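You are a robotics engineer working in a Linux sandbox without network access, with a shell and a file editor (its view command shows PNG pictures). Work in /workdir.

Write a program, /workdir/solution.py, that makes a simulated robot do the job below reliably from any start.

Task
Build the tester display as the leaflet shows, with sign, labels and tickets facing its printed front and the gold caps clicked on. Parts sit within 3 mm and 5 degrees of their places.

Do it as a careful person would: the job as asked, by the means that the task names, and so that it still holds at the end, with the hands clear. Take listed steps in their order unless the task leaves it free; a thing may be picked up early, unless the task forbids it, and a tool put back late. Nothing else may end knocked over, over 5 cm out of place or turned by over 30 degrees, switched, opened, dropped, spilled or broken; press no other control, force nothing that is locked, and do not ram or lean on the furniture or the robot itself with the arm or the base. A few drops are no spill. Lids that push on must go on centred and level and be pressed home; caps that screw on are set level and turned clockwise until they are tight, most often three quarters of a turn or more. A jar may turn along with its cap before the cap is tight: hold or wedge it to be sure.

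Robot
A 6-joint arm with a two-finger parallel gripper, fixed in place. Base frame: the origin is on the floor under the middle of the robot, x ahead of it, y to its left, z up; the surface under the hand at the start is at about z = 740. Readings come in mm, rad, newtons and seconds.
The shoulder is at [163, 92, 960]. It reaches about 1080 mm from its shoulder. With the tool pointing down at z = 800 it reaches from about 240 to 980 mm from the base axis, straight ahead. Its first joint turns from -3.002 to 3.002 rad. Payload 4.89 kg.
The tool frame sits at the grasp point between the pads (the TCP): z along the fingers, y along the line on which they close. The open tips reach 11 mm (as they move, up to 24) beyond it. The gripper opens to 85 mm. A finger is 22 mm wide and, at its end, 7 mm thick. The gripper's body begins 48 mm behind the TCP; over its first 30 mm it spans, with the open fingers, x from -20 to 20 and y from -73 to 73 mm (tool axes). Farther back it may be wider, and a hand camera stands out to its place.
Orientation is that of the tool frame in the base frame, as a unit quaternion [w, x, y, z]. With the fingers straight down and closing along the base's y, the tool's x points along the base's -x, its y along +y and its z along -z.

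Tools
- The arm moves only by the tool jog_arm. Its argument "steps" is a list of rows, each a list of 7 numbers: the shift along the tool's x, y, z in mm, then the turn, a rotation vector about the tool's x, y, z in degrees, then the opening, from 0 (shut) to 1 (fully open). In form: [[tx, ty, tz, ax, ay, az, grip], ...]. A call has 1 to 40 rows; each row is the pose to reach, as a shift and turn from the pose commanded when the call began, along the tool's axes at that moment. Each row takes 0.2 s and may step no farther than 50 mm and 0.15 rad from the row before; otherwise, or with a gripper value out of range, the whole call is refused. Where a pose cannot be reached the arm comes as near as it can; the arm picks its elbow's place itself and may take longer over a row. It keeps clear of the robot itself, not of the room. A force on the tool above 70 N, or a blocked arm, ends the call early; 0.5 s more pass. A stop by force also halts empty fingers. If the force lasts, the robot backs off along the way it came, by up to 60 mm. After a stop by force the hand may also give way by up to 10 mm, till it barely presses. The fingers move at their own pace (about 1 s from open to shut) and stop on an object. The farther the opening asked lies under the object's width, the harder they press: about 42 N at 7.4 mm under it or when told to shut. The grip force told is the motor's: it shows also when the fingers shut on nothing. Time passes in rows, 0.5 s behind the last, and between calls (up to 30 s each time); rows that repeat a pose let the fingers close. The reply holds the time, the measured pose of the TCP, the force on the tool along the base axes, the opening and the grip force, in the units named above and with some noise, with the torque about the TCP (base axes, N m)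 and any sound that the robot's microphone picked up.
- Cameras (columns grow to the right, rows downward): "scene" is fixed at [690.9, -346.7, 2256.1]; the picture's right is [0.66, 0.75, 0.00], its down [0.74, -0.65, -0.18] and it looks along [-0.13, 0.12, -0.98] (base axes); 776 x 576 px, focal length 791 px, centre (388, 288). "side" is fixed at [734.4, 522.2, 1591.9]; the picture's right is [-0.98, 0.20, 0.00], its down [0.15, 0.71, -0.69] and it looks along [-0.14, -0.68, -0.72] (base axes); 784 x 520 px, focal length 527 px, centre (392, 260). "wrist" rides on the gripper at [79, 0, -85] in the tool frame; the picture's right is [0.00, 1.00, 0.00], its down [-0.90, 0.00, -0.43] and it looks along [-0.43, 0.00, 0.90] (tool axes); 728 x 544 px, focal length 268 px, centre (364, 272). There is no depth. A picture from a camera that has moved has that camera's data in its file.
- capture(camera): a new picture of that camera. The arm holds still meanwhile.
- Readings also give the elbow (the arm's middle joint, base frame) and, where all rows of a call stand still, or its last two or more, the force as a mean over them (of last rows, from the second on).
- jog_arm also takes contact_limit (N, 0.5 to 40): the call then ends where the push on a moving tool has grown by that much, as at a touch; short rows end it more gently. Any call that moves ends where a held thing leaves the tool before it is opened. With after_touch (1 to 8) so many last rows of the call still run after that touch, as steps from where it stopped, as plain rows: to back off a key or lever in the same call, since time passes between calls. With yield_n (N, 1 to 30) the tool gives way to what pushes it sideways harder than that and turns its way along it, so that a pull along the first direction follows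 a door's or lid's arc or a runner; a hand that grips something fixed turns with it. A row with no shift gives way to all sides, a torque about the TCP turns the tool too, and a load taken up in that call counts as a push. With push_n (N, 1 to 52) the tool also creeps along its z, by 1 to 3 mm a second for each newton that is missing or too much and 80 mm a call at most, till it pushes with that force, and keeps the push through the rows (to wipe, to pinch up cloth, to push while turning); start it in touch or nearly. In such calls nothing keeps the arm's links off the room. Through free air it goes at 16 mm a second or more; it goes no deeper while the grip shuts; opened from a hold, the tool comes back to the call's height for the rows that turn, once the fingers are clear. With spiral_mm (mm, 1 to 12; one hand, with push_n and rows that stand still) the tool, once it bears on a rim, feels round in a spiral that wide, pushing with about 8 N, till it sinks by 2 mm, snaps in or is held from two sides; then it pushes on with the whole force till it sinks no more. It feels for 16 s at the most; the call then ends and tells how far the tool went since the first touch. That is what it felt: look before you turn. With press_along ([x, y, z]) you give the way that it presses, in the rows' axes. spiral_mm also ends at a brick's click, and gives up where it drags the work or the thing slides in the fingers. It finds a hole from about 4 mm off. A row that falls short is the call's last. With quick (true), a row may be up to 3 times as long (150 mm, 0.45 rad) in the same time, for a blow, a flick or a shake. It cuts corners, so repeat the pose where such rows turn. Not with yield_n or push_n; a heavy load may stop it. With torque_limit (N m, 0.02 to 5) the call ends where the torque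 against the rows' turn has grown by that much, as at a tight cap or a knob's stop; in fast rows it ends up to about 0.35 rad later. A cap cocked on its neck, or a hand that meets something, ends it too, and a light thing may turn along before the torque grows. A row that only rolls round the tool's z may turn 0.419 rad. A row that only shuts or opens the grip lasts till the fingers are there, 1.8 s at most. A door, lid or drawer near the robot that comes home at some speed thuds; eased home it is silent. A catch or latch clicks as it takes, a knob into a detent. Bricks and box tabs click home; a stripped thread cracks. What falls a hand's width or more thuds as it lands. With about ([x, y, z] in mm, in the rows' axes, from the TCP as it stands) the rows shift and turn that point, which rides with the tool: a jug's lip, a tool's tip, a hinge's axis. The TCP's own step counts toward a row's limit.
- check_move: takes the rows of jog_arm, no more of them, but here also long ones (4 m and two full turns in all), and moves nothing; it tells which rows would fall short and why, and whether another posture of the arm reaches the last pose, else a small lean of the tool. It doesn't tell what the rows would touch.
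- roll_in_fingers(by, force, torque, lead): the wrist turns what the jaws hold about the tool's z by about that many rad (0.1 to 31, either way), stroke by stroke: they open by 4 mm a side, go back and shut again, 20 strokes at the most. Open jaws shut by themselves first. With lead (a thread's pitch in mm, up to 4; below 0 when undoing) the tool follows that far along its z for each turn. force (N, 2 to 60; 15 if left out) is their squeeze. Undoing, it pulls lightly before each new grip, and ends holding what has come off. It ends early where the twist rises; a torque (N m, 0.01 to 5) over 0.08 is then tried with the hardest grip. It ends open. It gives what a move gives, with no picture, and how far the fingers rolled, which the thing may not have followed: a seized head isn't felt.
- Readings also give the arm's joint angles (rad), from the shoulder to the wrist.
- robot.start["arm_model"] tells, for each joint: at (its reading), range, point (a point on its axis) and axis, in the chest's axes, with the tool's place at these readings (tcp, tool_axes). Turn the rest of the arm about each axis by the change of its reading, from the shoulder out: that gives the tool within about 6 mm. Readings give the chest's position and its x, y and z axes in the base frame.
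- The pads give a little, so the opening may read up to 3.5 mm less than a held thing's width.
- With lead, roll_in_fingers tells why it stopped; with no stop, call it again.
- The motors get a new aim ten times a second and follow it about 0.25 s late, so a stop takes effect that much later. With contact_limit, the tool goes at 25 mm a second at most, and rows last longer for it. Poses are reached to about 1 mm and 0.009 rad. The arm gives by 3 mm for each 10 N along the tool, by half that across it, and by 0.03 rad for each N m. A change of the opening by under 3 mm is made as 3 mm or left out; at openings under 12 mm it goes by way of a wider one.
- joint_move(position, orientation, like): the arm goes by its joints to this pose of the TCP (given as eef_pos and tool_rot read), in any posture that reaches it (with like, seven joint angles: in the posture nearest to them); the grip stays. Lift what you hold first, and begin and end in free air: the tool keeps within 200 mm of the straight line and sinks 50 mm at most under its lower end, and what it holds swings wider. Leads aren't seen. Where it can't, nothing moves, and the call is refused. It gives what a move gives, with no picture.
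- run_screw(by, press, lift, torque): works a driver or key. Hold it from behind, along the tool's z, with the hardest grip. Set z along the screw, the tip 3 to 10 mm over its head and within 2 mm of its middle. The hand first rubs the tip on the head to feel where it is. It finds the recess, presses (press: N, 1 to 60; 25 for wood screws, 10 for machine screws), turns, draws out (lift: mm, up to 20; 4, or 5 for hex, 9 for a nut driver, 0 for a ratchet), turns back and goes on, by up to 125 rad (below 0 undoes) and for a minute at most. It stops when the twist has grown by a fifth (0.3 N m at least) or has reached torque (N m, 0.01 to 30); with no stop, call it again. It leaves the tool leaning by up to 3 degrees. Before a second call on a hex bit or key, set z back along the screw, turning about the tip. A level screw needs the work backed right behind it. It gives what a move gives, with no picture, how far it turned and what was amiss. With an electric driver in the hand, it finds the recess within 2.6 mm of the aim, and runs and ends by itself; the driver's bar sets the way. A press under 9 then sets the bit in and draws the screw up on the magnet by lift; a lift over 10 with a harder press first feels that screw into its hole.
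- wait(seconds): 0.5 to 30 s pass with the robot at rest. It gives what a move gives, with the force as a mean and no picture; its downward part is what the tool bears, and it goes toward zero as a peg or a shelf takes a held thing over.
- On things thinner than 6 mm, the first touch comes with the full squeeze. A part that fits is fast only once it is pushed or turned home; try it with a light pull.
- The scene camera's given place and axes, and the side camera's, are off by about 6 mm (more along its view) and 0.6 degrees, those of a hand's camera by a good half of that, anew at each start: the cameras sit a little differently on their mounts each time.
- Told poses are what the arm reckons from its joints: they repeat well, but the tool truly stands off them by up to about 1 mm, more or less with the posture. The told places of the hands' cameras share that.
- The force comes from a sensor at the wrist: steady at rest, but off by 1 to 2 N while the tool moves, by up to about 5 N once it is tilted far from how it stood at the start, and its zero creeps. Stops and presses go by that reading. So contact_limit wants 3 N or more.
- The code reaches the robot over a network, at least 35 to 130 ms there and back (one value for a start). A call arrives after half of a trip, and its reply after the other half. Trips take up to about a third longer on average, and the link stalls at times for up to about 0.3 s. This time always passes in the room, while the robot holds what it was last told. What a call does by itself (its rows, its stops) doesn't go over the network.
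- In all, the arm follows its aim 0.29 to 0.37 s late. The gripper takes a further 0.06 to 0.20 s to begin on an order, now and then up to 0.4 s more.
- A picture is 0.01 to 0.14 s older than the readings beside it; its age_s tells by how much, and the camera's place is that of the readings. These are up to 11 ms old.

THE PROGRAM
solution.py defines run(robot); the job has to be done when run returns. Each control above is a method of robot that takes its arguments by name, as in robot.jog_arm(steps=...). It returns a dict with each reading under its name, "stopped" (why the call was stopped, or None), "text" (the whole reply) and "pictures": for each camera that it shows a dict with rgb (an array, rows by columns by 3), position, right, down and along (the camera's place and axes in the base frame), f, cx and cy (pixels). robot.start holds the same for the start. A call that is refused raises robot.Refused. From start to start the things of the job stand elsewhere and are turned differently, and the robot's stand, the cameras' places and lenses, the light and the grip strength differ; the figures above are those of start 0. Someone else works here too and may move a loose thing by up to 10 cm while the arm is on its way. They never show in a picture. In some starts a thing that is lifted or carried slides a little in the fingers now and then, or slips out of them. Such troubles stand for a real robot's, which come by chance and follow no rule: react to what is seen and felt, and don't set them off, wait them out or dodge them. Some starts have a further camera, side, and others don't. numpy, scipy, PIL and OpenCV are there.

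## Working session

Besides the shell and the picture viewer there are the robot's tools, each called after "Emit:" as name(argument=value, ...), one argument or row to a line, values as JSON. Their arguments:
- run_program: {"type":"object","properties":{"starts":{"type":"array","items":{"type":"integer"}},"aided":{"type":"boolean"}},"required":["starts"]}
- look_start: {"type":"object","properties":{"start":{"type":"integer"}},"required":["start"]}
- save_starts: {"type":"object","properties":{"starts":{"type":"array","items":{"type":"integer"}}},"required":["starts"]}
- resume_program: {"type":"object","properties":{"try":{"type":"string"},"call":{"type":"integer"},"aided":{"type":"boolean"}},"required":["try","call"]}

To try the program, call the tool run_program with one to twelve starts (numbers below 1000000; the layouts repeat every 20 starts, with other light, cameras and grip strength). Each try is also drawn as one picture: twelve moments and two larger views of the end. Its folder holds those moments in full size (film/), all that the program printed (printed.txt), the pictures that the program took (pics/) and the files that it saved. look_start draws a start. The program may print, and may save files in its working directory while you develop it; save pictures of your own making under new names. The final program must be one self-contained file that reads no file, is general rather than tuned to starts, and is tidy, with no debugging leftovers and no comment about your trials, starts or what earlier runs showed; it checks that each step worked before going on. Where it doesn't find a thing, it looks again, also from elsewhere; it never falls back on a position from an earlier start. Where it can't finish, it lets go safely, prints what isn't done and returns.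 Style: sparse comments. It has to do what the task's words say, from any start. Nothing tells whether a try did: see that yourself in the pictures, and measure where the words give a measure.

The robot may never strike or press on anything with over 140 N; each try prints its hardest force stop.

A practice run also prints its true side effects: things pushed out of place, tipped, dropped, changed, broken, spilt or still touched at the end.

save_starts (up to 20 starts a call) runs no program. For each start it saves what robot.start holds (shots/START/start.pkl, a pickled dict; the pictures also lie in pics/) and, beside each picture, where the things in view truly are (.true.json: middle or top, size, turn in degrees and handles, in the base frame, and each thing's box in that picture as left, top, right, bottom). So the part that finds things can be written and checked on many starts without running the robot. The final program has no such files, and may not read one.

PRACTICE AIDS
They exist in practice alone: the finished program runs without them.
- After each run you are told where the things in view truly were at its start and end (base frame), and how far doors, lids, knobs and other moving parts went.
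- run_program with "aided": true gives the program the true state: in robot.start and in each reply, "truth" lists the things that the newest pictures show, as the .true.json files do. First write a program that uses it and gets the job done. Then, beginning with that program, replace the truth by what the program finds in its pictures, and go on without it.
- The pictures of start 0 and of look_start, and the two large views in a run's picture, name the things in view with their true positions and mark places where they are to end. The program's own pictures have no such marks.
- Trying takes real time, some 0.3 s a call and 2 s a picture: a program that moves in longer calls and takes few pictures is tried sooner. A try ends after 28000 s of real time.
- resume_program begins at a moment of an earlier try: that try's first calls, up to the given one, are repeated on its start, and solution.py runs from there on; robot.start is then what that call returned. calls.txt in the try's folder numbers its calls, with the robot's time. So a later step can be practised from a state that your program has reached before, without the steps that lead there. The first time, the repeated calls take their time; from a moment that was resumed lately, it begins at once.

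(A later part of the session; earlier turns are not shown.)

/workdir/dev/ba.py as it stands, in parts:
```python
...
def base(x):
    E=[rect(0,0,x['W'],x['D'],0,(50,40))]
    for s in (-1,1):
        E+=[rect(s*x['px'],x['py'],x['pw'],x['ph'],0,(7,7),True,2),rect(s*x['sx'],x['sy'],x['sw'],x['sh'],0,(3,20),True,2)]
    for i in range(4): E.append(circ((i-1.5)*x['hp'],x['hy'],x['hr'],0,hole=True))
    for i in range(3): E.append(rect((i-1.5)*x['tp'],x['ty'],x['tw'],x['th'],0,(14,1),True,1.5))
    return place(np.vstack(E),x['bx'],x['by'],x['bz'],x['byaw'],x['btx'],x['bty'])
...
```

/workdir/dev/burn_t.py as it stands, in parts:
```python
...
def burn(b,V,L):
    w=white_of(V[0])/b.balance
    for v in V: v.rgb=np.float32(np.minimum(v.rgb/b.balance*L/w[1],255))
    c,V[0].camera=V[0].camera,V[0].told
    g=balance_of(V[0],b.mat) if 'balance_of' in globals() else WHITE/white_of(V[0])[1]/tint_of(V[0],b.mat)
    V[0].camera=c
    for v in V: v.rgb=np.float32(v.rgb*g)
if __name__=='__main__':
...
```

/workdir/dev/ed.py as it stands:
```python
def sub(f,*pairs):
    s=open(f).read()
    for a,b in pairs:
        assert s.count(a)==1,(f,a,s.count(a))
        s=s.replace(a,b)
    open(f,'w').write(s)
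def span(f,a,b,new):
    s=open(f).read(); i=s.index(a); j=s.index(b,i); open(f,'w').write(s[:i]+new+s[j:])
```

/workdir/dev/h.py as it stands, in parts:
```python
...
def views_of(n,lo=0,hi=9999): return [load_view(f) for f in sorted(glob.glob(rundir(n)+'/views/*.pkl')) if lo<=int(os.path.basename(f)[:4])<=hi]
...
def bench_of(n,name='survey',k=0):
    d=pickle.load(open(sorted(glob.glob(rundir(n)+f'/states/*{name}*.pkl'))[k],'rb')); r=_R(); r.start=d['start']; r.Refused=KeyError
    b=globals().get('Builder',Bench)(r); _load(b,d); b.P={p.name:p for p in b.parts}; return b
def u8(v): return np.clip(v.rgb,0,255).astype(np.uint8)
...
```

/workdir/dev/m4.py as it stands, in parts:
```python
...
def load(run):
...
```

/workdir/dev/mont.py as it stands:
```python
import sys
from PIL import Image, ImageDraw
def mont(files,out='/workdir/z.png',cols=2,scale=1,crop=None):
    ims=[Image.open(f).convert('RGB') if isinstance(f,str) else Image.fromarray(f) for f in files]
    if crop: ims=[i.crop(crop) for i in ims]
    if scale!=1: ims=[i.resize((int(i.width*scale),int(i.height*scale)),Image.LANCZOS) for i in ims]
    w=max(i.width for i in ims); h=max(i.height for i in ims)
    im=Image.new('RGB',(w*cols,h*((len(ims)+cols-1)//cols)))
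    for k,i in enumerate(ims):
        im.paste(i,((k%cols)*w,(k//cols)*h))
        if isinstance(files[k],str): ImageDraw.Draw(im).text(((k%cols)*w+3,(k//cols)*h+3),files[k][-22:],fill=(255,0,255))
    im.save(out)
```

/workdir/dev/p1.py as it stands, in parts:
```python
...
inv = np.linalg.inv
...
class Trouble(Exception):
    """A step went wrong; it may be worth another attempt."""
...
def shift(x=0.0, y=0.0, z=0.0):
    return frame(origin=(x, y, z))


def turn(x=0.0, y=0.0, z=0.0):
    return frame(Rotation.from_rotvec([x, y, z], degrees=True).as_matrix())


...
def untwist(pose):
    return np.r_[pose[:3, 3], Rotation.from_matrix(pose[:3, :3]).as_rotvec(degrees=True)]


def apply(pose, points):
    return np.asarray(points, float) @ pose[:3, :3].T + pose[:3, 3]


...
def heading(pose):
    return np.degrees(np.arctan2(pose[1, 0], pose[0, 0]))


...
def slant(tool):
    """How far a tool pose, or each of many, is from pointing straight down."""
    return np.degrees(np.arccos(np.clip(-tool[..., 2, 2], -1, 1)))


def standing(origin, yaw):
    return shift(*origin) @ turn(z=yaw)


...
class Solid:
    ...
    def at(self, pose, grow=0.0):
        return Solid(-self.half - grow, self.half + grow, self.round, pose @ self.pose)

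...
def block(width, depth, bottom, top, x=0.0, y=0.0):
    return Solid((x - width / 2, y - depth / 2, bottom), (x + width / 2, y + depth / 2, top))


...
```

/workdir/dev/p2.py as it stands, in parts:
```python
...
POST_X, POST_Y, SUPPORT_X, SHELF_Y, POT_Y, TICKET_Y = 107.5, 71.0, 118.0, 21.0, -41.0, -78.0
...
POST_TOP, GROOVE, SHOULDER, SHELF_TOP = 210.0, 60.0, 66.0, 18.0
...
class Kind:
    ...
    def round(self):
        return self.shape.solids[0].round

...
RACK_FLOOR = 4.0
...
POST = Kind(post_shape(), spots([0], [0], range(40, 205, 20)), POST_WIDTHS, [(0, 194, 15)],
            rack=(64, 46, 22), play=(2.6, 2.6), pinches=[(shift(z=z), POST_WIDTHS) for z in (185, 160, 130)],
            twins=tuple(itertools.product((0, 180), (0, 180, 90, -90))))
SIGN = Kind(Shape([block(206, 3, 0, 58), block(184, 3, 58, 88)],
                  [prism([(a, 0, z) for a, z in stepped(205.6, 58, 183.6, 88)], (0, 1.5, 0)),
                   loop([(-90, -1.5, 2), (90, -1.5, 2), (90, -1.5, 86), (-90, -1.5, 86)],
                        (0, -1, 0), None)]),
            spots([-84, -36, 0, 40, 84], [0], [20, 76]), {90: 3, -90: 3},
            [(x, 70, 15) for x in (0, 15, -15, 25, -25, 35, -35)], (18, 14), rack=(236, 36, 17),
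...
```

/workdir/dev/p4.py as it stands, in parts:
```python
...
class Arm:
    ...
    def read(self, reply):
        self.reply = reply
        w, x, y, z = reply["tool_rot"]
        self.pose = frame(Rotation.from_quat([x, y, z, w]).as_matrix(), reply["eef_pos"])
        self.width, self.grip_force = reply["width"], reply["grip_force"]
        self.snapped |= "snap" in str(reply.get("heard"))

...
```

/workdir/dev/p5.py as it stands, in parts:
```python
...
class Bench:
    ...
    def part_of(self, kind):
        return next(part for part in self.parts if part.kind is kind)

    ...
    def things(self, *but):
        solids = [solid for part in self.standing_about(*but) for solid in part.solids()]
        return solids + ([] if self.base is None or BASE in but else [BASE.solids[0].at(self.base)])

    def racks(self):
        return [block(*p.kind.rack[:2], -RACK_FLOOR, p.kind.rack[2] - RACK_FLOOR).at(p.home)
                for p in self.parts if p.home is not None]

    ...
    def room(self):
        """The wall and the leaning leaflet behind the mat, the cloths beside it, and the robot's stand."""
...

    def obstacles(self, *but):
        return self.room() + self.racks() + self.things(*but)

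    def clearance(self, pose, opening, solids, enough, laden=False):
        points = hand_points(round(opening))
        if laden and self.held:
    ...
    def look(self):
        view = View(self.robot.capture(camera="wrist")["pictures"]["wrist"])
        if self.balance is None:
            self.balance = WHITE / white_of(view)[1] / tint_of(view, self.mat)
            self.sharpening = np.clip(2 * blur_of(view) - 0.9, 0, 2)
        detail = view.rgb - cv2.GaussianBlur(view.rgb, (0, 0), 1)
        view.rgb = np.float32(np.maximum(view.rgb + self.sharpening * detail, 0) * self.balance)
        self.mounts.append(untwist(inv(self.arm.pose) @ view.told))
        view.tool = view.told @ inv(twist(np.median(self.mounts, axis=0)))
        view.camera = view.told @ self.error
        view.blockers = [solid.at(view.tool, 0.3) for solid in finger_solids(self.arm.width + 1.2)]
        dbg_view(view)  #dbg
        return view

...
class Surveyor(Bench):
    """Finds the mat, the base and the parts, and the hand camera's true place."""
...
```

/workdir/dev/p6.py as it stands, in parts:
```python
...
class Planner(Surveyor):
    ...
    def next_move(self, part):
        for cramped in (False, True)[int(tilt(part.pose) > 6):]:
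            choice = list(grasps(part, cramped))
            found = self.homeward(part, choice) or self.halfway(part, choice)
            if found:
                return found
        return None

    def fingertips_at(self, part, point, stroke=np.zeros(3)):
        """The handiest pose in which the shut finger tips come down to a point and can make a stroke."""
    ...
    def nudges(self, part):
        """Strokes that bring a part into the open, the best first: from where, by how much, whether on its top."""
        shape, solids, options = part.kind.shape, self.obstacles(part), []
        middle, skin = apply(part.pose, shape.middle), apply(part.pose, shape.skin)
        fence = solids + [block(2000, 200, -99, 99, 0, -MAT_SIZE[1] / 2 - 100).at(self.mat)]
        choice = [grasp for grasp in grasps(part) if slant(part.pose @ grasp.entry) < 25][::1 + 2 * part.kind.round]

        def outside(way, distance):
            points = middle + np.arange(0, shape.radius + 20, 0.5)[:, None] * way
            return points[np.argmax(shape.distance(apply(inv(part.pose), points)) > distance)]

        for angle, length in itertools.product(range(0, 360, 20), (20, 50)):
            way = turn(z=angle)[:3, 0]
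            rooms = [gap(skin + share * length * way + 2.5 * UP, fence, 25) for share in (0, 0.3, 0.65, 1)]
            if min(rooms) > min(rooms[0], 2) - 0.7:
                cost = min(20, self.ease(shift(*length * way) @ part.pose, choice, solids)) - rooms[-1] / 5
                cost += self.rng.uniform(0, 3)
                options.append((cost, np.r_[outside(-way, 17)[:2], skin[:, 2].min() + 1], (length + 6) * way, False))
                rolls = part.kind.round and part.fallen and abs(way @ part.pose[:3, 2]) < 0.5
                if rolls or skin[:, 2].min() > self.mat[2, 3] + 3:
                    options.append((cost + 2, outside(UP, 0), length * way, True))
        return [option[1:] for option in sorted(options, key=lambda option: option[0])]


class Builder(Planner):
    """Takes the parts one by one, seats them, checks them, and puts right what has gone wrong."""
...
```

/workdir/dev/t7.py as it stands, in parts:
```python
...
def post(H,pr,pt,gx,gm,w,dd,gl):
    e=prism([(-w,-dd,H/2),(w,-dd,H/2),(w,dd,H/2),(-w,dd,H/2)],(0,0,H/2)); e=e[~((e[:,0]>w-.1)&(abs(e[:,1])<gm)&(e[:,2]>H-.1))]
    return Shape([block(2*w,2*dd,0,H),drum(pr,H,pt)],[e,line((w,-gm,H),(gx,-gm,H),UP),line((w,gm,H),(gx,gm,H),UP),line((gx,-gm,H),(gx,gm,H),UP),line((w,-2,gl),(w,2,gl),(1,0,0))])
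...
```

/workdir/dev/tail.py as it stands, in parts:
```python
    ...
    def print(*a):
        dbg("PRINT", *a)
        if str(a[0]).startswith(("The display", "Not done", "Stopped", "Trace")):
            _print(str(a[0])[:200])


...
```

View /tmp/a.png

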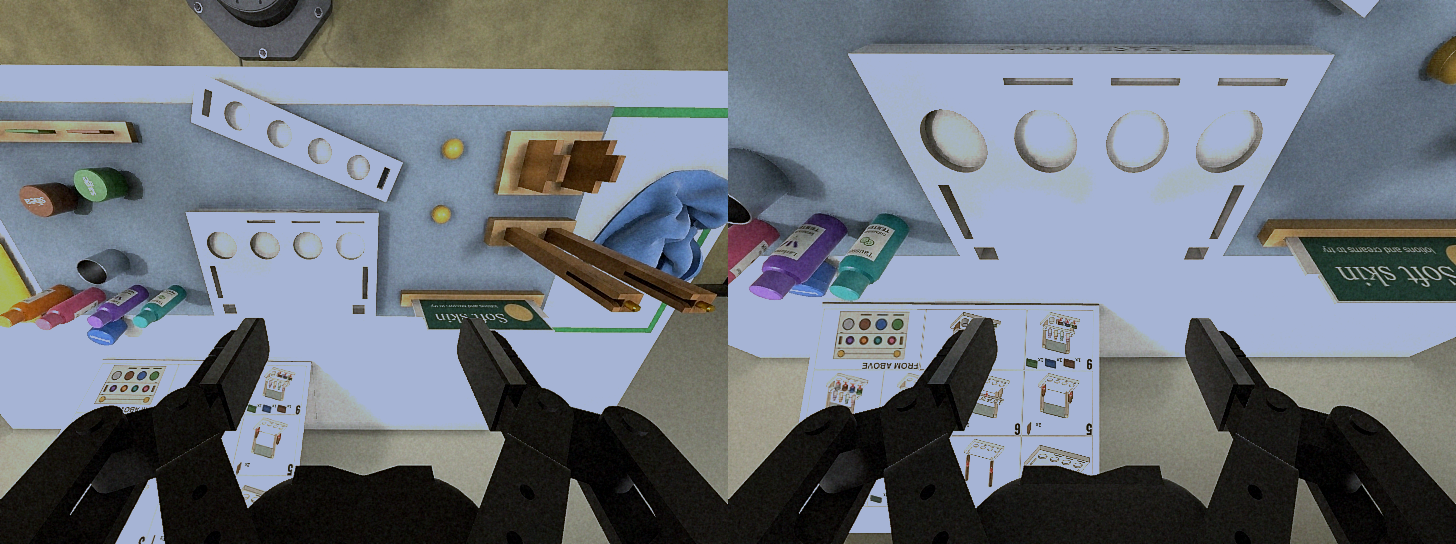

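```bash
cd /workdir; export OMP_NUM_THREADS=1 OPENBLAS_NUM_THREADS=1; python3 - <<'E'
exec(open('/workdir/dev/ed.py').read())
sub('dev/p5.py',("""        view.rgb = np.float32(np.maximum(view.rgb + self.sharpening * detail, 0) * self.balance)
""","""        view.rgb = np.float32(np.clip((view.rgb + self.sharpening * detail) * self.balance, 0, 255 * min(self.balance)))
"""))
sub('dev/burn_t.py',("v.rgb=np.float32(v.rgb*g)","v.rgb=np.float32(np.minimum(v.rgb*g,255*min(g)))"))
E
(python3 dev/burn_t.py 365 22/206 22/207 23/214 22/203 > /tmp/o1 2>&1 &); SHOW=1 python3 dev/burn_t.py 365 22/204 22/205 23/213 23/215; sleep 5; cat /tmp/o1
```

```text
22/204 base [ 1.  0. -0.] [0.75, 0.7, 0.57, 0.63, 0.54, 0.59, 0.62, 0.69, 0.61, 0.68, 0.65, 0.72, 0.69, 0.51] leaflet None
   (0.44, 'right cap') ['shelf 1 0.52', 'sign 79 0.47', 'left cap 0 0.51', 'right cap 0 0.44']
22/205 base [ 0. -0. -0.] [0.83, 0.84, 0.85, 0.9, 0.81, 0.8, 0.83, 0.91, 0.91, 0.83, 0.85, 0.91, 0.83, 0.83] leaflet [-4. -0.  0.]
   (0.71, 'right cap') []
23/213 base [-0. -0.  0.] [0.83, 0.87, 0.78, 0.81, 0.81, 0.81, 0.82, 0.88, 0.92, 0.82, 0.87, 0.88, 0.83, 0.84] leaflet [-0.  0.  0.]
   (0.65, 'right cap') []
23/215 base [ 0. -0. -0.] [0.63, 0.49, 0.66, 0.71, 0.64, 0.6, 0.56, 0.64, 0.59, 0.57, 0.62, 0.75, 0.5, 0.5] leaflet None
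   (0.45, 'right cap') ['shelf 1 0.50', 'sign 1 0.49', 'left cap 0 0.54', 'right cap 0 0.45']
22/206 base [ 0. -0. -0.] [0.84, 0.77, 0.82, 0.82, 0.77, 0.75, 0.8, 0.88, 0.88, 0.83, 0.75, 0.83, 0.8, 0.8] leaflet [20. -0.  0.]
   (0.66, 'blue pot') []
22/207 base [0. 0. 0.] [0.84, 0.83, 0.87, 0.85, 0.82, 0.8, 0.8, 0.88, 0.89, 0.82, 0.83, 0.88, 0.82, 0.84] leaflet [-4.  0. -0.]
   (0.61, 'right cap') []
23/214 base [ 0. -0. -0.] [0.83, 0.84, 0.83, 0.83, 0.81, 0.82, 0.82, 0.91, 0.92, 0.86, 0.82, 0.91, 0.9, 0.84] leaflet [-4.  0.  0.]
   (0.71, 'sign') []
```

View /tmp/a.png

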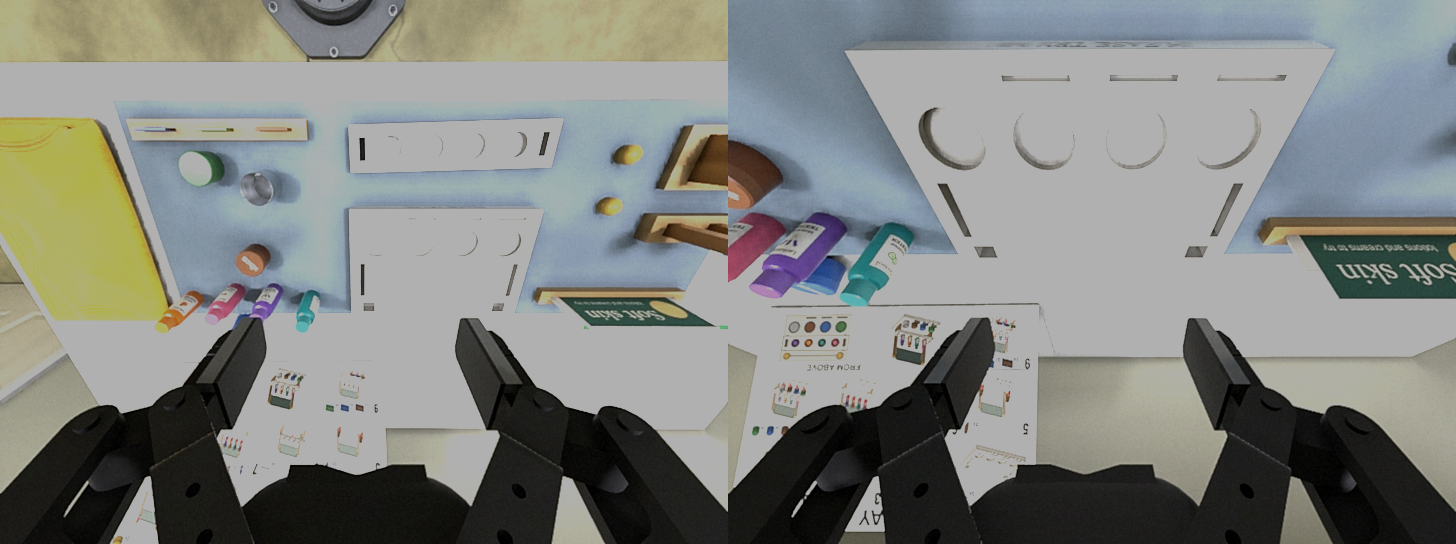

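```bash
cd /workdir; export OMP_NUM_THREADS=1 OPENBLAS_NUM_THREADS=1; sed -n 75,162p dev/p2.py; ls -d runs/*_start{209,249,229,149,269} 2>/dev/null
cat > /tmp/s1.py <<'E'
exec(open('dev/h.py').read())
b=bench_of('26/249','before_sign'); p=b.P['sign']
print(untwist(inv(b.mat)@b.base), untwist(inv(b.mat)@b.leaflet))
c=np.array([886,-384,747.]); print(apply(inv(b.base),c))
p.pose=standing(c,heading(b.base))@turn(x=-90-6.7)@shift(*-SIGN.shape.middle)
print(apply(inv(b.base)@p.pose,[(-103,0,0),(103,0,0),(0,0,88)]), p.fallen)
t=time.time(); print(b.next_move(p), time.time()-t)
t=time.time(); N=b.nudges(p); print(len(N), time.time()-t)
for point,stroke,top in N:
    try: tool=b.fingertips_at(p,point,stroke); r=slant(tool)
    except NoWay: r=None
    print(apply(inv(b.base),point).round(),(stroke@b.base[:3,:3]).round(),top,r)
E
python3 /tmp/s1.py
```

```text
    twins: tuple = ((0, 0),)    # flips and turns after which it looks much the same
    prints: tuple = ()          # other colours than its own, and the solids within which it has them
    plain: float = 0.65         # the share of its outline that a good view bears out at least
    search: tuple = (1, 1)      # how widely to feel for its hole, along its x and y
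    play: tuple = (0, 0)        # how far it can lean in its hole, about its x and y

    @property
    def round(self):
        return self.shape.solids[0].round

    def twin(self, flip, spin):
        body = {POST: POST_TOP, CAP: 12}.get(self, self.shape.height)
        return shift(z=body / 2) @ turn(y=flip) @ turn(z=spin) @ shift(z=-body / 2)


def all_round(width):
    return dict.fromkeys(ANY_WAY, width)


def end_to_end(middle, length, x=0.0):
    return shift(x, 0, middle) @ turn(x=90), {90: length, -90: length}


ANY_WAY = tuple(range(-180, 180, 10))
END_FOR_END = ((0, 0), (180, 0))
FOUR_WAYS = tuple(itertools.product((0, 180), (0, 180)))
BASE = Plate((272.4, 182.3), -BASE_THICKNESS, 0,
             [(s * POST_X, POST_Y, 20.5, 18.3) for s in (-1, 1)]
             + [(s * SUPPORT_X, SHELF_Y, 8.4, 58.3) for s in (-1, 1)]
             + [(x, TICKET_Y, 40.8, 3.5) for x in POT_XS[:3]], [(x, POT_Y, 21.8) for x in POT_XS])
MAT = Shape([block(*MAT_SIZE, -MAT_THICKNESS, 0)], [rectangle(*MAT_SIZE, 0, hole=True, spacing=10)],
            bright=True)
RACK_FLOOR = 4.0
TICKET_RACK_SLOT = Shape([block(41.5, 4, 0, 7.7)], [rectangle(41.5, 4, 7.7, hole=True, spacing=1.2)], bright=True)

POST_WIDTHS = {0: 20, 180: 20, 90: 18, -90: 18}
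POST = Kind(post_shape(), spots([0], [0], range(40, 205, 20)), POST_WIDTHS, [(0, 194, 15)],
            rack=(64, 46, 22), play=(2.6, 2.6), pinches=[(shift(z=z), POST_WIDTHS) for z in (185, 160, 130)],
            twins=tuple(itertools.product((0, 180), (0, 180, 90, -90))))
SIGN = Kind(Shape([block(206, 3, 0, 58), block(184, 3, 58, 88)],
                  [prism([(a, 0, z) for a, z in stepped(205.6, 58, 183.6, 88)], (0, 1.5, 0)),
                   loop([(-90, -1.5, 2), (90, -1.5, 2), (90, -1.5, 86), (-90, -1.5, 86)],
                        (0, -1, 0), None)]),
            spots([-84, -36, 0, 40, 84], [0], [20, 76]), {90: 3, -90: 3},
            [(x, 70, 15) for x in (0, 15, -15, 25, -25, 35, -35)], (18, 14), rack=(236, 36, 17),
            pinches=[end_to_end(29, 58, x) for x in (96, -96, 99, -99)],
            twins=FOUR_WAYS, prints=[("white", block(220, 9, -9, 99)), ("sign", block(180, 2.5, 2, 86, y=-2)),
                                     ("gold", drum(21, 0.7, 4).at(shift(-61, 0, 44) @ turn(x=90)))])
CAP = Kind(Shape([drum(12.4, 0, 12)], [circle(12.4, 0, face=-UP), circle(12.4, 12, face=0 * UP),
                                       circle(3.3, 0, hole=True, face=-UP, count=12)], dome=(10.9, 12.5)),
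           spots([-6, 0, 6], [-6, 0, 6], [11]), all_round(24.8), [(0, 8, 6), (0, 9, 3.5), (0, 10, 2.5)],
           spins=ANY_WAY, leans=(0, 10, -10, 20, -20, 30, -30), twins=END_FOR_END,
           pinches=[(shift(z=10), all_round(24.8)), end_to_end(11.7, 23.4)])
SUPPORT = Kind(Shape([block(8, 58, 0, SHOULDER), block(8, 28, SHOULDER, 84)],
                     [prism([(0, a, z) for a, z in stepped(57.8, 65.6, 28, 83.6)], (4, 0, 0))]),
               spots([0], [-22, 0, 22], [25, 42, 60]), {0: 8, 180: 8}, [(0, 66, 15)],
               rack=(64, 82, 15), spins=(0, 180), play=(2, 2),
               pinches=[(shift(z=55), {0: 8, 180: 8}), (shift(z=76), {90: 28, -90: 28}),
                        (shift(z=45), {90: 58, -90: 58})])
SHELF = Kind(Plate((268.1, 56.2), 0, SHELF_TOP, [(s * SUPPORT_X, 0, 8.9, 28.9) for s in (-1, 1)],
                   [(x, 0, 15.9) for x in TESTER_XS]),
             None, {0: 31, 180: 31}, [(0, 14, 3.5)], (16, 12), spins=(0, 180), leans=(0, 6, 9))
TESTER = Kind(Shape([drum(14.9, 2, 67), drum(10.4, 72, 86.5)],
                    [circle(10.4, 86.5), circle(14.9, 1.5, face=-UP)]),
              np.vstack([spots([-5, 5], [-5, 5], [68, 80]), spots([-8, 8], [0], [8])]),
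              all_round(30), [(0, 60, 8)], (12, 8),
              pinches=[(shift(z=z), all_round(width)) for z, width in ((54, 30), (32, 30), (80, 20.8))],
              twins=END_FOR_END, prints=[("white", block(24, 12, 17, 57, y=-14))])
POT = Kind(Shape([drum(20.6, 1, 24), drum(21.2, 24, 34.7), drum(20, 34.7, 36)],
                 [circle(20, 36), circle(21.2, 34.7), circle(21.2, 24, face=-UP), circle(20.3, 0.3, face=-UP)]),
           np.vstack([circle(16, 30, count=10)[:, :3], circle(16, 8, count=6)[:, :3]]),
           all_round(42), [(0, 28, 8)], (12, 8), squeeze=3, twins=END_FOR_END, plain=0.5,
           pinches=[(shift(z=20), all_round(42)), end_to_end(18, 36)])
CUP = Kind(Shape([drum(20.9, 0, 45)],
                 [circle(20.9, 45), circle(19.6, 45, hole=True), circle(20.9, 0, face=-UP)]),
           np.vstack([circle(15, 45, count=10)[:, :3], circle(7, 45, count=4)[:, :3]]),
           all_round(41.8), [(0, 34, 10)], (12, 8), spins=ANY_WAY,
           pinches=[(shift(z=24), all_round(41.8))], twins=END_FOR_END, plain=0.5,
           prints=[("mirror", drum(25, -2, 47))])
TICKET = Kind(Shape([block(40, 3, 0, 27.8)],
                    [prism([(-19.9, 0, 0), (19.9, 0, 0), (19.9, 0, 27.7), (-19.9, 0, 27.7)],
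                           (0, 1.5, 0))]),
              spots([-16, -8, 0, 8, 16], [0], [24]), {0: 40, 180: 40}, [(0, 20, 6)], (12, 8),
              rack=(84, 36, 11), squeeze=3, twins=FOUR_WAYS, search=(0.45, 0.9), play=(7, 0),
              pinches=[(shift(z=z), {0: 40, 180: 40}) for z in (22, 25, 14, 5)] + [end_to_end(13.9, 27.8)]
              + [(shift(x, 0, 23), {90: 3, -90: 3}) for x in (0, 9, -9)])

# Hue, its tolerance, and the range of saturation.
runs/022_start209
runs/026_start249
runs/029_start269
runs/032_start149
[-6.34 65.71 25.74 -0.   -0.   -0.13] [314.8  262.46  -9.27  -0.     0.    -5.  ]
[  6.9  135.68 -28.17]
[[-96.1   91.98 -23.03]
 [109.9   91.98 -23.03]
 [  6.9  179.38 -33.3 ]] True
no plan sign 1
no plan sign 11
None 2.643481731414795
12 1.0189287662506104
[-113.  103.  -34.] [54. 15. -0.] False None
[123.  82. -34.] [-51.  24.  -0.] False None
[ 35.  75. -34.] [-11.  24.  -0.] False None
[123.  82. -34.] [-24.  11.  -0.] False None
[ 68.  75. -34.] [-18.  18.  -0.] False None
[127. 125. -34.] [-26.   2.  -0.] False 19.999999997246462
[-79.  75. -34.] [21. 15. -0.] False None
[-35.  75. -34.] [15. 21. -0.] False None
[ 12.  75. -34.] [-2. 26. -0.] False None
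[127. 125. -34.] [-56.   5.  -0.] False None
[-113.  103.  -34.] [25.  7. -0.] False None
[ -9.  75. -34.] [ 7. 25. -0.] False None
```

```bash
cd /workdir; python3 - <<'E'
import cv2,numpy as np
ims=[cv2.resize(cv2.imread(f'runs/040_start289/pics/{k}_wrist.png'),(485,362),interpolation=cv2.INTER_AREA) for k in ('156','160','163','165','176','178')]
cv2.imwrite('/tmp/a.png',np.vstack([np.hstack(ims[i:i+3]) for i in (0,3)]))
E
sed -n 126,156p runs/040_start289/calls.txt | tr '\n' ';'; sed -n '/def fault/,/def see_to/p' dev/p6.py
```

```text
126 268.2 s capture;127 271.1 s jog_arm;128 271.2 s capture;129 294.5 s jog_arm;130 294.6 s capture;131 299.4 s jog_arm;132 299.6 s capture;133 302.8 s jog_arm;134 303.0 s capture;135 310.3 s jog_arm;136 310.4 s capture;137 315.9 s jog_arm;138 316.0 s capture;139 337.2 s jog_arm;140 346.4 s jog_arm;141 348.9 s jog_arm;142 349.9 s jog_arm;143 351.8 s jog_arm;144 353.6 s jog_arm;145 367.6 s jog_arm;146 371.5 s jog_arm;147 371.6 s capture;148 376.5 s jog_arm;149 376.6 s capture;150 379.2 s jog_arm;151 379.4 s capture;152 385.9 s jog_arm;153 386.0 s capture;154 391.3 s jog_arm;155 391.4 s capture;156 418.0 s jog_arm;    def fault(self, part, views, enough=0.45):
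        """What the views show to be wrong with a seated part, or None."""
        pose, share = self.seen_in_place(part, views, 1.5)
        if share < enough:
            dbg("UNSEEN", part.name, share)  #dbg
            return UNSEEN
        part.pose = self.facing(part, pose, views)
        off = inv(self.base @ part.place) @ part.pose
        dbg("SEEN", part.name, untwist(off), share, len(views))  #dbg
        if part.kind is CAP and not part.clicked:
            return UNCLICKED
        if norm(apply(off, part.kind.shape.middle) - part.kind.shape.middle) > 2.4 or tilt(off) > 3.5:
            return "isn't quite in its place"
        if part.kind.spins is not ANY_WAY and min(abs(wrap(heading(off) - s)) for s in part.kind.spins) > 3:
            return "doesn't face the front"
        return None

    def examine(self, part):
        """A seated part's fault, going by a glance or, if that leaves a doubt, by views from three sides."""
        if part.kind is not SIGN:
            fault = self.fault(part, [self.look()], part.kind.plain + 0.05)
            if fault in (None, UNCLICKED):
                return fault
        middle = apply(part.pose, part.kind.shape.middle)
        views = self.look_from([(middle, 130 + part.kind.shape.radius, yaw, 35) for yaw in (-45, 0, 45)])
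        self.follow_base(views)
        return self.fault(part, views)

    def mend(self, part, fault):
        sign = self.part_of(SIGN)
        pinned = any(other.done and (part in other.hosts or other.kind is CAP and part is sign)
                     for other in self.parts)
        if fault is UNCLICKED:
            self.press_cap(part)
        elif part.kind in (POST, SIGN, CAP) and sign.done and fault is not UNSEEN:
            self.straighten(sign)
        elif not pinned and not part.clicked:
            part.done = False
            if fault is UNSEEN:
                part.lose()

    def free_hand(self):
        arm = self.arm
        part = self.held
        if part and arm.holds():
            self.put_away()
            return part.lose()
        if part:
            self.held = None
            part.lose(arm.pose @ self.hold)
        clear = raised(arm.aim, 45)
        if arm.reaches(clear):
            arm.advance(45 * way_out(arm.aim), 10, 15)

    def see_to(self, part):
```

View /tmp/a.png

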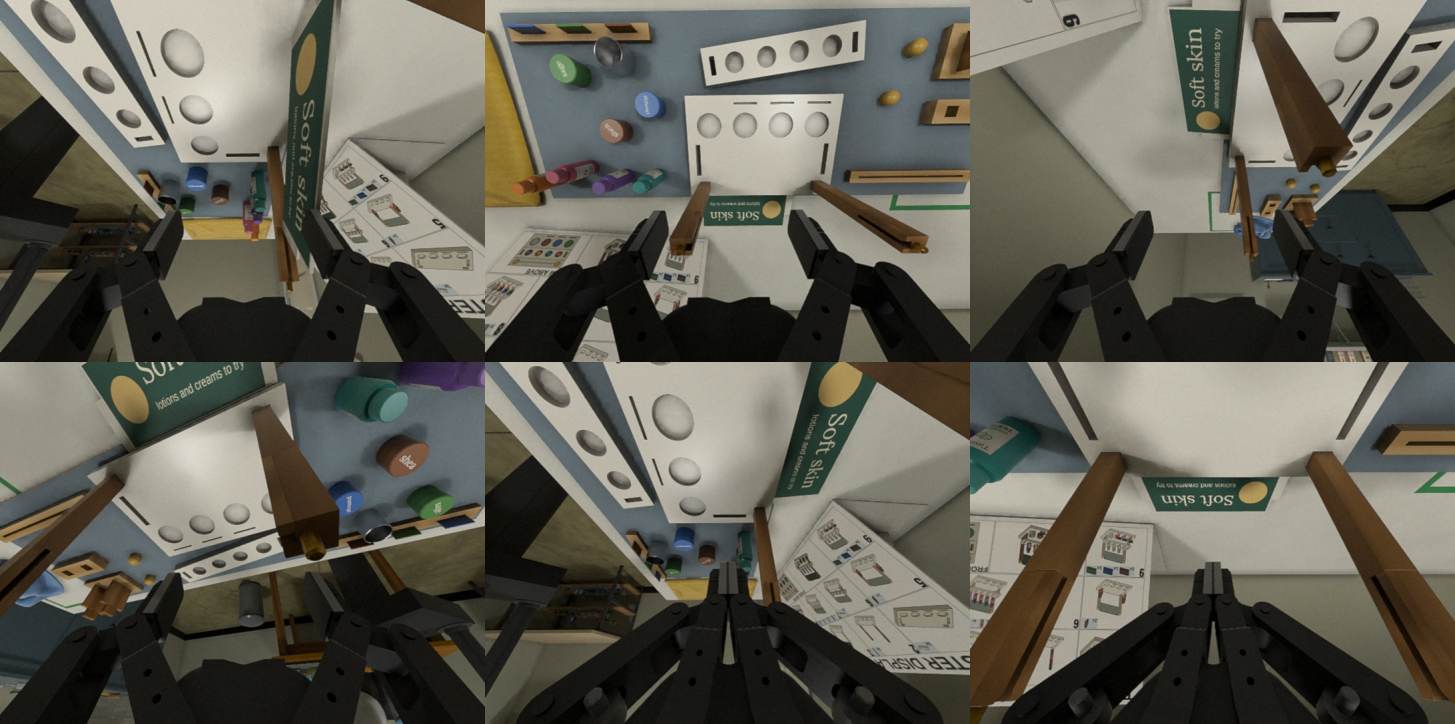

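```bash
cd /workdir; cat dev/tail.py; cat dev/inject6.py; cat dev/build.sh; sed -n 171,216p dev/p2.py
```

```text
# ---- debugging trailer
import os as _os, pickle as _pickle, time as _time, traceback as _tb
np.set_printoptions(precision=2, suppress=True, linewidth=220)
_S = {"calls": 0, "time": 0.0, "views": [], "file": None}


def _fmt(a):
    if isinstance(a, (float, np.floating)):
        return f"{a:.2f}"
    if isinstance(a, (list, tuple)):
        return "[" + " ".join(_fmt(x) for x in a) + "]"
    return str(a)


def dbg(*a, level=1):
    if _S["file"] is None:
        _S["file"] = open("dbg.txt", "a")
    _S["file"].write(f"{level} #{_S['calls']} t={_S['time']:.0f} c={_time.process_time():.0f} " + " ".join(_fmt(x) for x in a) + "\n")
    _S["file"].flush()


_print = print
if __name__ != "__main__":
    def print(*a):
        dbg("PRINT", *a)
        if str(a[0]).startswith(("The display", "Not done", "Stopped", "Trace")):
            _print(str(a[0])[:200])


def dbg_view(view):
    _os.makedirs("views", exist_ok=True)
    d = dict(view.__dict__)
    d["rgb"] = np.clip(view.rgb, 0, 255).astype(np.uint8)
    d["blockers"] = [(s.half, s.round, s.pose) for s in view.blockers]
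    _pickle.dump(d, open(f"views/{_S['calls']:04d}.pkl", "wb"))


_PF = ("pose", "home", "misses", "last_seen", "doubted", "done", "clicked", "flaw")


def _dump(b):
    return dict(leaflet=b.leaflet, mat=b.mat, base=b.base, error=b.error, surveyed=b.surveyed, upset=b.upset,
                balance=b.balance, sharpening=b.sharpening, mounts=b.mounts, held=b.held and b.held.name, hold=b.hold,
                grasp=b.grasp and (b.grasp.tool, b.grasp.width, b.grasp.opening),
                parts={p.name: {k: getattr(p, k) for k in _PF} for p in b.parts}, aim=b.arm.aim, opening=b.arm.opening,
                start={k: v for k, v in _S["start"].items() if k != "pictures"}, calls=_S["calls"])


def _load(b, d):
    b.mat, b.base, b.error, b.balance, b.mounts, b.hold = (d[k] for k in ("mat", "base", "error", "balance", "mounts", "hold"))
    b.surveyed, b.upset = d.get("surveyed", True), d.get("upset", False)
    b.leaflet, b.sharpening = d.get("leaflet"), d.get("sharpening", 0.0)
    b.grasp = d.get("grasp") and Grasp(*(*d["grasp"], 40)[:3])
    racks = [p[:3, 3] for h, r, p in d.get("racks", [])]
    b.parts = [p for p in b.parts if p.name in d["parts"]]
    for p in b.parts:
        v = d["parts"][p.name]
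            p.__dict__.update(v)
        else:
            p.pose, p.done = v
            p.clicked = p.done and p.kind is CAP
            old = [q for h, r, q in d["racks"] if p.kind.rack and np.allclose(2 * h, p.kind.rack)]
            if old:
                q = old[[o.name for o in b.parts if o.kind is p.kind].index(p.name)]
                p.home = standing((*q[:2, 3], b.mat[2, 3] + RACK_FLOOR), heading(q))
        if p.name == d["held"]:
            b.held = p
    b.arm.aim, b.arm.opening, b.extra = d["aim"], d["opening"], d.get("extra")


def dbg_state(b, name, **extra):
    _os.makedirs("states", exist_ok=True)
    _pickle.dump(dict(_dump(b), extra=extra), open(f"states/{_S['calls']:04d}_{name.replace(' ', '_')}.pkl", "wb"))


class _Spy:
    def __init__(self, robot):
        self._r, self.start, self.Refused = robot, robot.start, robot.Refused

    def __getattr__(self, name):
        def call(**k):
            _S["calls"] += 1
            if _S["calls"] - _S["first"] == MAX_CALLS:
                raise RuntimeError("too many calls")
            b, todo = _S.get("builder"), _S.get("inject", [])
            hit = [t for t in todo if b and b.held and t[0] == b.held.name]
            if hit and name == "jog_arm" and len(k["steps"]) >= 8 and any(f.name == "travel" for f in _tb.extract_stack()):
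                todo.remove(hit[0])
                rows, g = k["steps"], k["steps"][0][6]
                n = max(1, min(len(rows) - 2, int(hit[0][1] * len(rows))))
                wide = min(1.0, (b.arm.width + 12) / 85)
                self._r.jog_arm(steps=rows[:n] + [row[:6] + [wide] for row in rows[n:n + 2]])
                r = dict(self._r.jog_arm(steps=[[0, 0, 0, 0, 0, 0, wide]] * 3 + [[0, 0, 0, 0, 0, 0, g]]), stopped="injected drop")
                _S["calls"] += 1
                dbg("INJECTED", hit[0][0], untwist(inv(b.mat) @ b.arm.pose))
                return r
            r = getattr(self._r, name)(**k)
            if "time" in r:
                _S["time"] = r["time"]
            if r.get("truth"):
                _S["truth"] = r["truth"]
                if name == "capture":
                    _os.makedirs("truth", exist_ok=True)
                    _pickle.dump(r["truth"], open(f"truth/{_S['calls']:04d}.pkl", "wb"))
            if name != "capture":
                open("texts.txt", "a").write(f"#{_S['calls']} {r['text']}\n")
            return r
        return call


_run = run
INJECT = {}
MAX_CALLS = 1300
ONLY = False


def run(robot):
    spy = _Spy(robot)
    _S["start"] = dict(robot.start)
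    _S["inject"] = list(INJECT.get(int(_os.getcwd().split("start")[-1]), []))
    if INJECT:
        see_to = Builder.see_to

        def lenient(self, part):
            wanted = [p for p in self.parts if p.name in dict(mine)]
            if ONLY and not (part in wanted or any(part in p.hosts or any(part in h.hosts for h in p.hosts) for p in wanted)):
                return
            try:
                see_to(self, part)
            except Trouble as t:
                dbg("GAVE UP", t)
                if any(part in other.hosts for other in self.parts):
                    raise
                self.parts = [p for p in self.parts if p is not part]
        fault, mine = Builder.fault, list(_S["inject"])
        Builder.fault = lambda self, part, *a: fault(self, part, *a) if part.done else None
        Builder.see_to = lenient
    if RESUME:
        d = _pickle.load(open(RESUME, "rb"))
        _S["calls"], _S["resume"] = d["calls"], d
        _S["start"] = spy.start = {**d["start"], **robot.start}
    _S["first"] = _S["calls"]
    try:
        _run(spy)
    except Exception:
        dbg(_tb.format_exc())
        _print(_tb.format_exc()[-300:])
MAX_CALLS = 1700
INJECT = {
 152: [('green ticket', 0.81), ('blue ticket', 0.81), ('brown ticket', 0.55)],
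 153: [('green ticket', 0.35), ('blue ticket', 0.15), ('brown ticket', 0.44)],
 154: [('green ticket', 0.46), ('blue ticket', 0.14), ('brown ticket', 0.14)],
 155: [('green ticket', 0.98), ('blue ticket', 0.67), ('brown ticket', 0.31)],
 156: [('green ticket', 0.48), ('blue ticket', 0.96), ('brown ticket', 0.89)],
 157: [('green ticket', 0.84), ('blue ticket', 0.45), ('brown ticket', 0.53)],
 158: [('green ticket', 0.7), ('blue ticket', 0.15), ('brown ticket', 0.59)],
 159: [('green ticket', 0.34), ('blue ticket', 0.87), ('brown ticket', 0.16)],
 160: [('green ticket', 0.7), ('blue ticket', 0.87), ('brown ticket', 0.3)],
 161: [('green ticket', 0.89), ('blue ticket', 0.87), ('brown ticket', 0.12)],
 162: [('green ticket', 0.72), ('blue ticket', 0.1), ('brown ticket', 0.54)],
 163: [('green ticket', 0.48), ('blue ticket', 0.28), ('brown ticket', 0.39)],
}
#!/bin/bash
# [INJ=file] build.sh [clean | statefile]
cd /workdir
if [ "$1" = clean ]; then cat dev/p[1-9].py | grep -v '#dbg$' > solution.py
else cat dev/p[1-9].py dev/tail.py $INJ > solution.py
  if [ -n "$1" ]; then echo "RESUME = '$(realpath $1)'" >> solution.py; else echo "RESUME = None" >> solution.py; fi
fi
python3 -m py_compile solution.py && wc -l solution.py
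@dataclass(eq=False)
class Part:
    """A part, its place on the base, how deep it sinks in there, and the parts that take it."""
    name: str
    kind: Kind
    colour: str
    place: np.ndarray
    depth: float
    hosts: tuple = ()
    pose: np.ndarray = None     # None while it isn't known where it is
    home: np.ndarray = None     # where it stood in its rack
    last_seen: np.ndarray = None
    misses: tuple = ()          # tool poses in which the fingers failed to get it
    doubted: bool = False
    done: bool = False
    clicked: bool = False
    flaw: str = None

    @property
    def colours(self):
        return list(dict.fromkeys([self.colour] + [colour for colour, _ in self.kind.prints]))

    @property
    def own_colours(self):
        return (self.colour, "white") if self.kind is SIGN else (self.colour,)

    @property
    def fallen(self):
        return tilt(self.pose) > 20

    def at_home(self, pose):
        """Whether it is in its rack in this pose, either way up."""
        return (self.home is not None and norm(apply(pose - self.home, self.kind.shape.middle)) < 6
                and abs(tilt(pose) - 90) > 75)

    def veil(self, pose):
        """The height under which it shows no outline: a standing cup mirrors what it stands on."""
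        return pose[2, 3] + 35 if self.kind is CUP and tilt(pose) < 20 else -np.inf

    def lose(self, pose=None):
        self.last_seen = apply(self.pose if pose is None else pose, self.kind.shape.middle)
        self.pose = None

    def solids(self):
        return [solid.at(self.pose) for solid in self.kind.shape.bulk]
```

```bash
cd /workdir; export OMP_NUM_THREADS=1 OPENBLAS_NUM_THREADS=1; python3 - <<'E'
exec(open('/workdir/dev/ed.py').read())
sub('dev/p6.py',("if rolls or skin[:, 2].min() > self.mat[2, 3] + 3:","if rolls or abs(skin[:, 2].min() - self.mat[2, 3]) > 3:"))
sub('dev/p5.py',("""    def obstacles(self, *but):
        return self.room() + self.racks() + self.things(*but)
""","""    def obstacles(self, *but):
        sign, solids = self.part_of(SIGN), self.room() + self.racks() + self.things(*but)
        may_hang = sign.pose is None and all(post.done for post in sign.hosts)
        return solids + [block(2 * POST_X, 30, 0, POST_TOP + 30, 0, POST_Y).at(self.base) for _ in range(may_hang)]
"""))
E
cat > dev/inject7.py <<'E'
MAX_CALLS = 330
_locate, _survey = Surveyor.locate, Surveyor.survey
def locate(self, part, views):
    if part.kind is POST:
        part.done = True
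        return self.base @ part.place, 1.0
    return _locate(self, part, views)
def survey(self):
    _survey(self)
    P = {p.name: p for p in self.parts}
    z = self.mat[2, 3] + RACK_FLOOR
    for n, xy in (("left post", (1030, 40)), ("right post", (988, -2)), ("sign", (1050, -113))):
        P[n].home = standing((*xy, z), -135)
        if n != "sign": P[n].pose = self.base @ P[n].place
    self.parts = self.parts
Surveyor.locate, Surveyor.survey = locate, survey
_see = Builder.see_to
def see(self, part):
    _see(self, part)
    if part.kind is SIGN: raise Trouble("test over")
Builder.see_to = see
E
python3 /tmp/s1.py | tail -24; INJ=dev/inject7.py dev/build.sh
```

```text
[-113.  103.  -34.] [54. 15. -0.] False None
[  7. 136. -26.] [48. 13. -0.] True 30.000000006385694
[123.  82. -34.] [-51.  24.  -0.] False None
[ 35.  75. -34.] [-11.  24.  -0.] False None
[123.  82. -34.] [-24.  11.  -0.] False None
[ 68.  75. -34.] [-18.  18.  -0.] False None
[127. 125. -34.] [-26.   2.  -0.] False 19.999999997246462
[-79.  75. -34.] [21. 15. -0.] False None
[-35.  75. -34.] [15. 21. -0.] False None
[  7. 136. -26.] [-45.  21.  -0.] True 30.000000008306813
[  7. 136. -26.] [-8. 18. -0.] True 20.00000000830683
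[  7. 136. -26.] [-18.   8.  -0.] True 20.00000000830683
[ 12.  75. -34.] [-2. 26. -0.] False None
[  7. 136. -26.] [-14.  14.  -0.] True 20.00000000800215
[127. 125. -34.] [-56.   5.  -0.] False None
[-113.  103.  -34.] [25.  7. -0.] False None
[  7. 136. -26.] [-20.   2.  -0.] True 20.00000000830683
[ -9.  75. -34.] [ 7. 25. -0.] False None
[  7. 136. -26.] [16. 12. -0.] True 20.00000000830683
[  7. 136. -26.] [11. 16. -0.] True 20.00000000830683
[  7. 136. -26.] [-2. 20. -0.] True 20.00000000830683
[  7. 136. -26.] [-50.   4.  -0.] True 20.00000000800215
[  7. 136. -26.] [19.  5. -0.] True 20.00000000830683
[  7. 136. -26.] [ 5. 19. -0.] True 20.00000000830683
2659 solution.py
```

Emit:
resume_program(
  try="040_start289",
  call=137,
  aided=true,
)

```text
start 289: the program ran to its end; ended at 1529 s after 332 calls; force stops 0; side effects: none; picture: runs/048_start289/film.png
truly, at the start (base frame, mm): shelf support middle [963.0, 107.0, 796.0], turned -135.0 degrees; grooved post middle [1030.0, 40.0, 862.0], turned -135.0 degrees; shelf support middle [921.0, 65.0, 796.0], turned -135.0 degrees; grooved post middle [988.0, -2.0, 862.0], turned -135.0 degrees; display shelf middle [706.0, -152.0, 758.0], turned 53.0 degrees; header sign middle [1050.0, -113.0, 797.0], turned -135.0 degrees; pink tester middle [579.0, -547.0, 793.0], turned 122.0 degrees; teal tester middle [687.0, -465.0, 793.0], turned -147.0 degrees; orange tester middle [549.0, -603.0, 793.0], turned -120.0 degrees; purple tester middle [641.0, -511.0, 793.0], turned -141.0 degrees; green cream pot middle [471.0, -420.0, 767.0], turned 153.0 degrees; green name ticket middle [443.0, -363.0, 767.0], turned -135.0 degrees; blue cream pot middle [600.0, -368.0, 767.0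], turned -45.0 degrees; blue name ticket middle [390.0, -416.0, 767.0], turned -135.0 degrees; brown cream pot middle [582.0, -446.0, 767.0], turned 178.0 degrees; brown name ticket middle [496.0, -310.0, 767.0], turned -135.0 degrees
truly, at the end (base frame, mm): shelf support middle [963.0, 107.0, 796.0], turned -135.0 degrees; grooved post middle [765.0, -412.0, 867.0], turned 45.0 degrees; shelf support middle [921.0, 65.0, 796.0], turned -135.0 degrees; grooved post middle [925.0, -252.0, 867.0], turned -135.0 degrees; display shelf middle [706.0, -152.0, 758.0], turned 53.0 degrees; header sign middle [821.0, -307.0, 804.0], turned -134.0 degrees; pink tester middle [579.0, -547.0, 793.0], turned 122.0 degrees; teal tester middle [687.0, -465.0, 793.0], turned -147.0 degrees; orange tester middle [549.0, -603.0, 793.0], turned -120.0 degrees; purple tester middle [641.0, -511.0, 793.0], turned -141.0 degrees; green cream pot middle [471.0, -420.0, 767.0], turned 154.0 degrees; green name ticket middle [443.0, -363.0, 767.0], turned -135.0 degrees; blue cream pot middle [600.0, -368.0, 767.0], turned -45.0 degrees; blue name ticket middle [390.0, -416.0, 767.0], turned -135.0 degrees; brown cream pot middle [582.0, -446.0, 767.0], turned 178.0 degrees; brown name ticket middle [496.0, -310.0, 767.0], turned -135.0 degrees
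Not done: the sign is not in its place; the left cap is not in its place; the right cap is not in its place; the left support is not in its place; the right support is not in its place; the shelf is n
            ~~~~~~~~~^^
  File "solution.py", line 1375, in look
    view = View(self.robot.capture(camera="wrist")["pictures"]["wrist"])
                ~~~~~~~~~~~~~~~~~~^^^^^^^^^^^^^^^^
  File "solution.py", line 2574, in call
    raise RuntimeError("too many calls")
RuntimeError: too many calls
```

```bash
cd /workdir; grep "^1 " runs/048_start289/dbg.txt | grep -v "located\|calibration\|marks\|plate\|again" | cut -c3-175 | head -90
```

```text
#1 t=0 c=1 mat 0.35 [ 741.27 -239.68  749.      0.      0.     45.  ]
#20 t=358 c=7 leaflet 0.43 [314.8  262.46  -9.    -0.    -0.    -5.  ]
#30 t=410 c=72 blobs [[0.25 [  77. -162.   10.]] [0.09 [-323.  185.   10.]] [0.05 [-139. -162.    8.]] [0.02 [-337. -162.    8.]]]
#63 t=564 c=116 searched sign [-77.93  93.31 160.74] 91.54 0.26
#77 t=603 c=147 blobs [[0.24 [  74. -162.   10.]] [0.15 [-341.  179.   12.]] [0.13 [-122.   92.   47.]] [0.05 [-139. -162.    8.]]]
#125 t=789 c=202 blobs [[0.38 [  -9. -162.    9.]] [0.19 [-355.  181.   15.]] [0.05 [-121.   81.   50.]] [0.01 [-443. -160.   25.]]]
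#171 t=954 c=262 blobs [[0.59 [  19. -164.   12.]] [0.17 [-121.   87.   49.]] [0.10 [-287.  165.   20.]] [0.06 [-403.  179.   22.]]]
#204 t=1102 c=304 TROUBLE the sign isn't to be found
#204 t=1102 c=304 PRINT At the sign: the sign isn't to be found.
#220 t=1130 c=317 blobs [[0.41 [  16. -162.   10.]] [0.08 [-125.   87.   46.]] [0.06 [-409.  177.   27.]] [0.05 [-300.  174.   16.]]]
#266 t=1289 c=372 blobs [[0.41 [  16. -162.   10.]] [0.29 [-124.   91.   47.]] [0.18 [-345.  176.   24.]] [0.03 [-325. -162.   10.]]]
#299 t=1432 c=409 TROUBLE the sign isn't to be found
#299 t=1432 c=409 PRINT At the sign: the sign isn't to be found.
#315 t=1460 c=421 blobs [[0.47 [ -52. -162.   10.]] [0.10 [-320.  183.    9.]] [0.05 [-120.   79.   52.]] [0.03 [ 351. -161.    7.]]]
#333 t=1529 c=431 PRINT Not done: the sign is not in its place; the left cap is not in its place; the right cap is not in its place; the left support is not in its place; th
#333 t=1529 c=431 Traceback (most recent call last):
```

```bash
cd /workdir; export OMP_NUM_THREADS=1; python3 - <<'E'
exec(open('dev/h.py').read())
for f in sorted(glob.glob('runs/048_start289/truth/*.pkl'))[:40]:
    t=pickle.load(open(f,'rb')); t=t['things'] if isinstance(t,dict) else t
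    s=[(x['centre'],x['tilt'],x['foot_top_z']) for x in t if 'sign' in x['name']]
    if s!=globals().get('last') and s: print(os.path.basename(f),s); last=s
V=views_of('48/289',0,64); print([v.n for v in V])
ims=[cv2.resize(u8(v),(485,362),interpolation=cv2.INTER_AREA) for v in [V[1],V[5],V[10],V[-4],V[-3],V[-2]]]
cv2.imwrite('/tmp/a.png',np.vstack([np.hstack(ims[i:i+3]) for i in (0,3)])[...,::-1])
E
```

```text
0001.pkl [([821.0, -307.0, 804.0], 95, [773.0, 836.0])]
[3, 5, 7, 9, 11, 13, 15, 17, 20, 22, 24, 26, 28, 30, 33, 35, 37, 39, 41, 44, 46, 48, 50, 52, 55, 57, 59, 61, 63]
```

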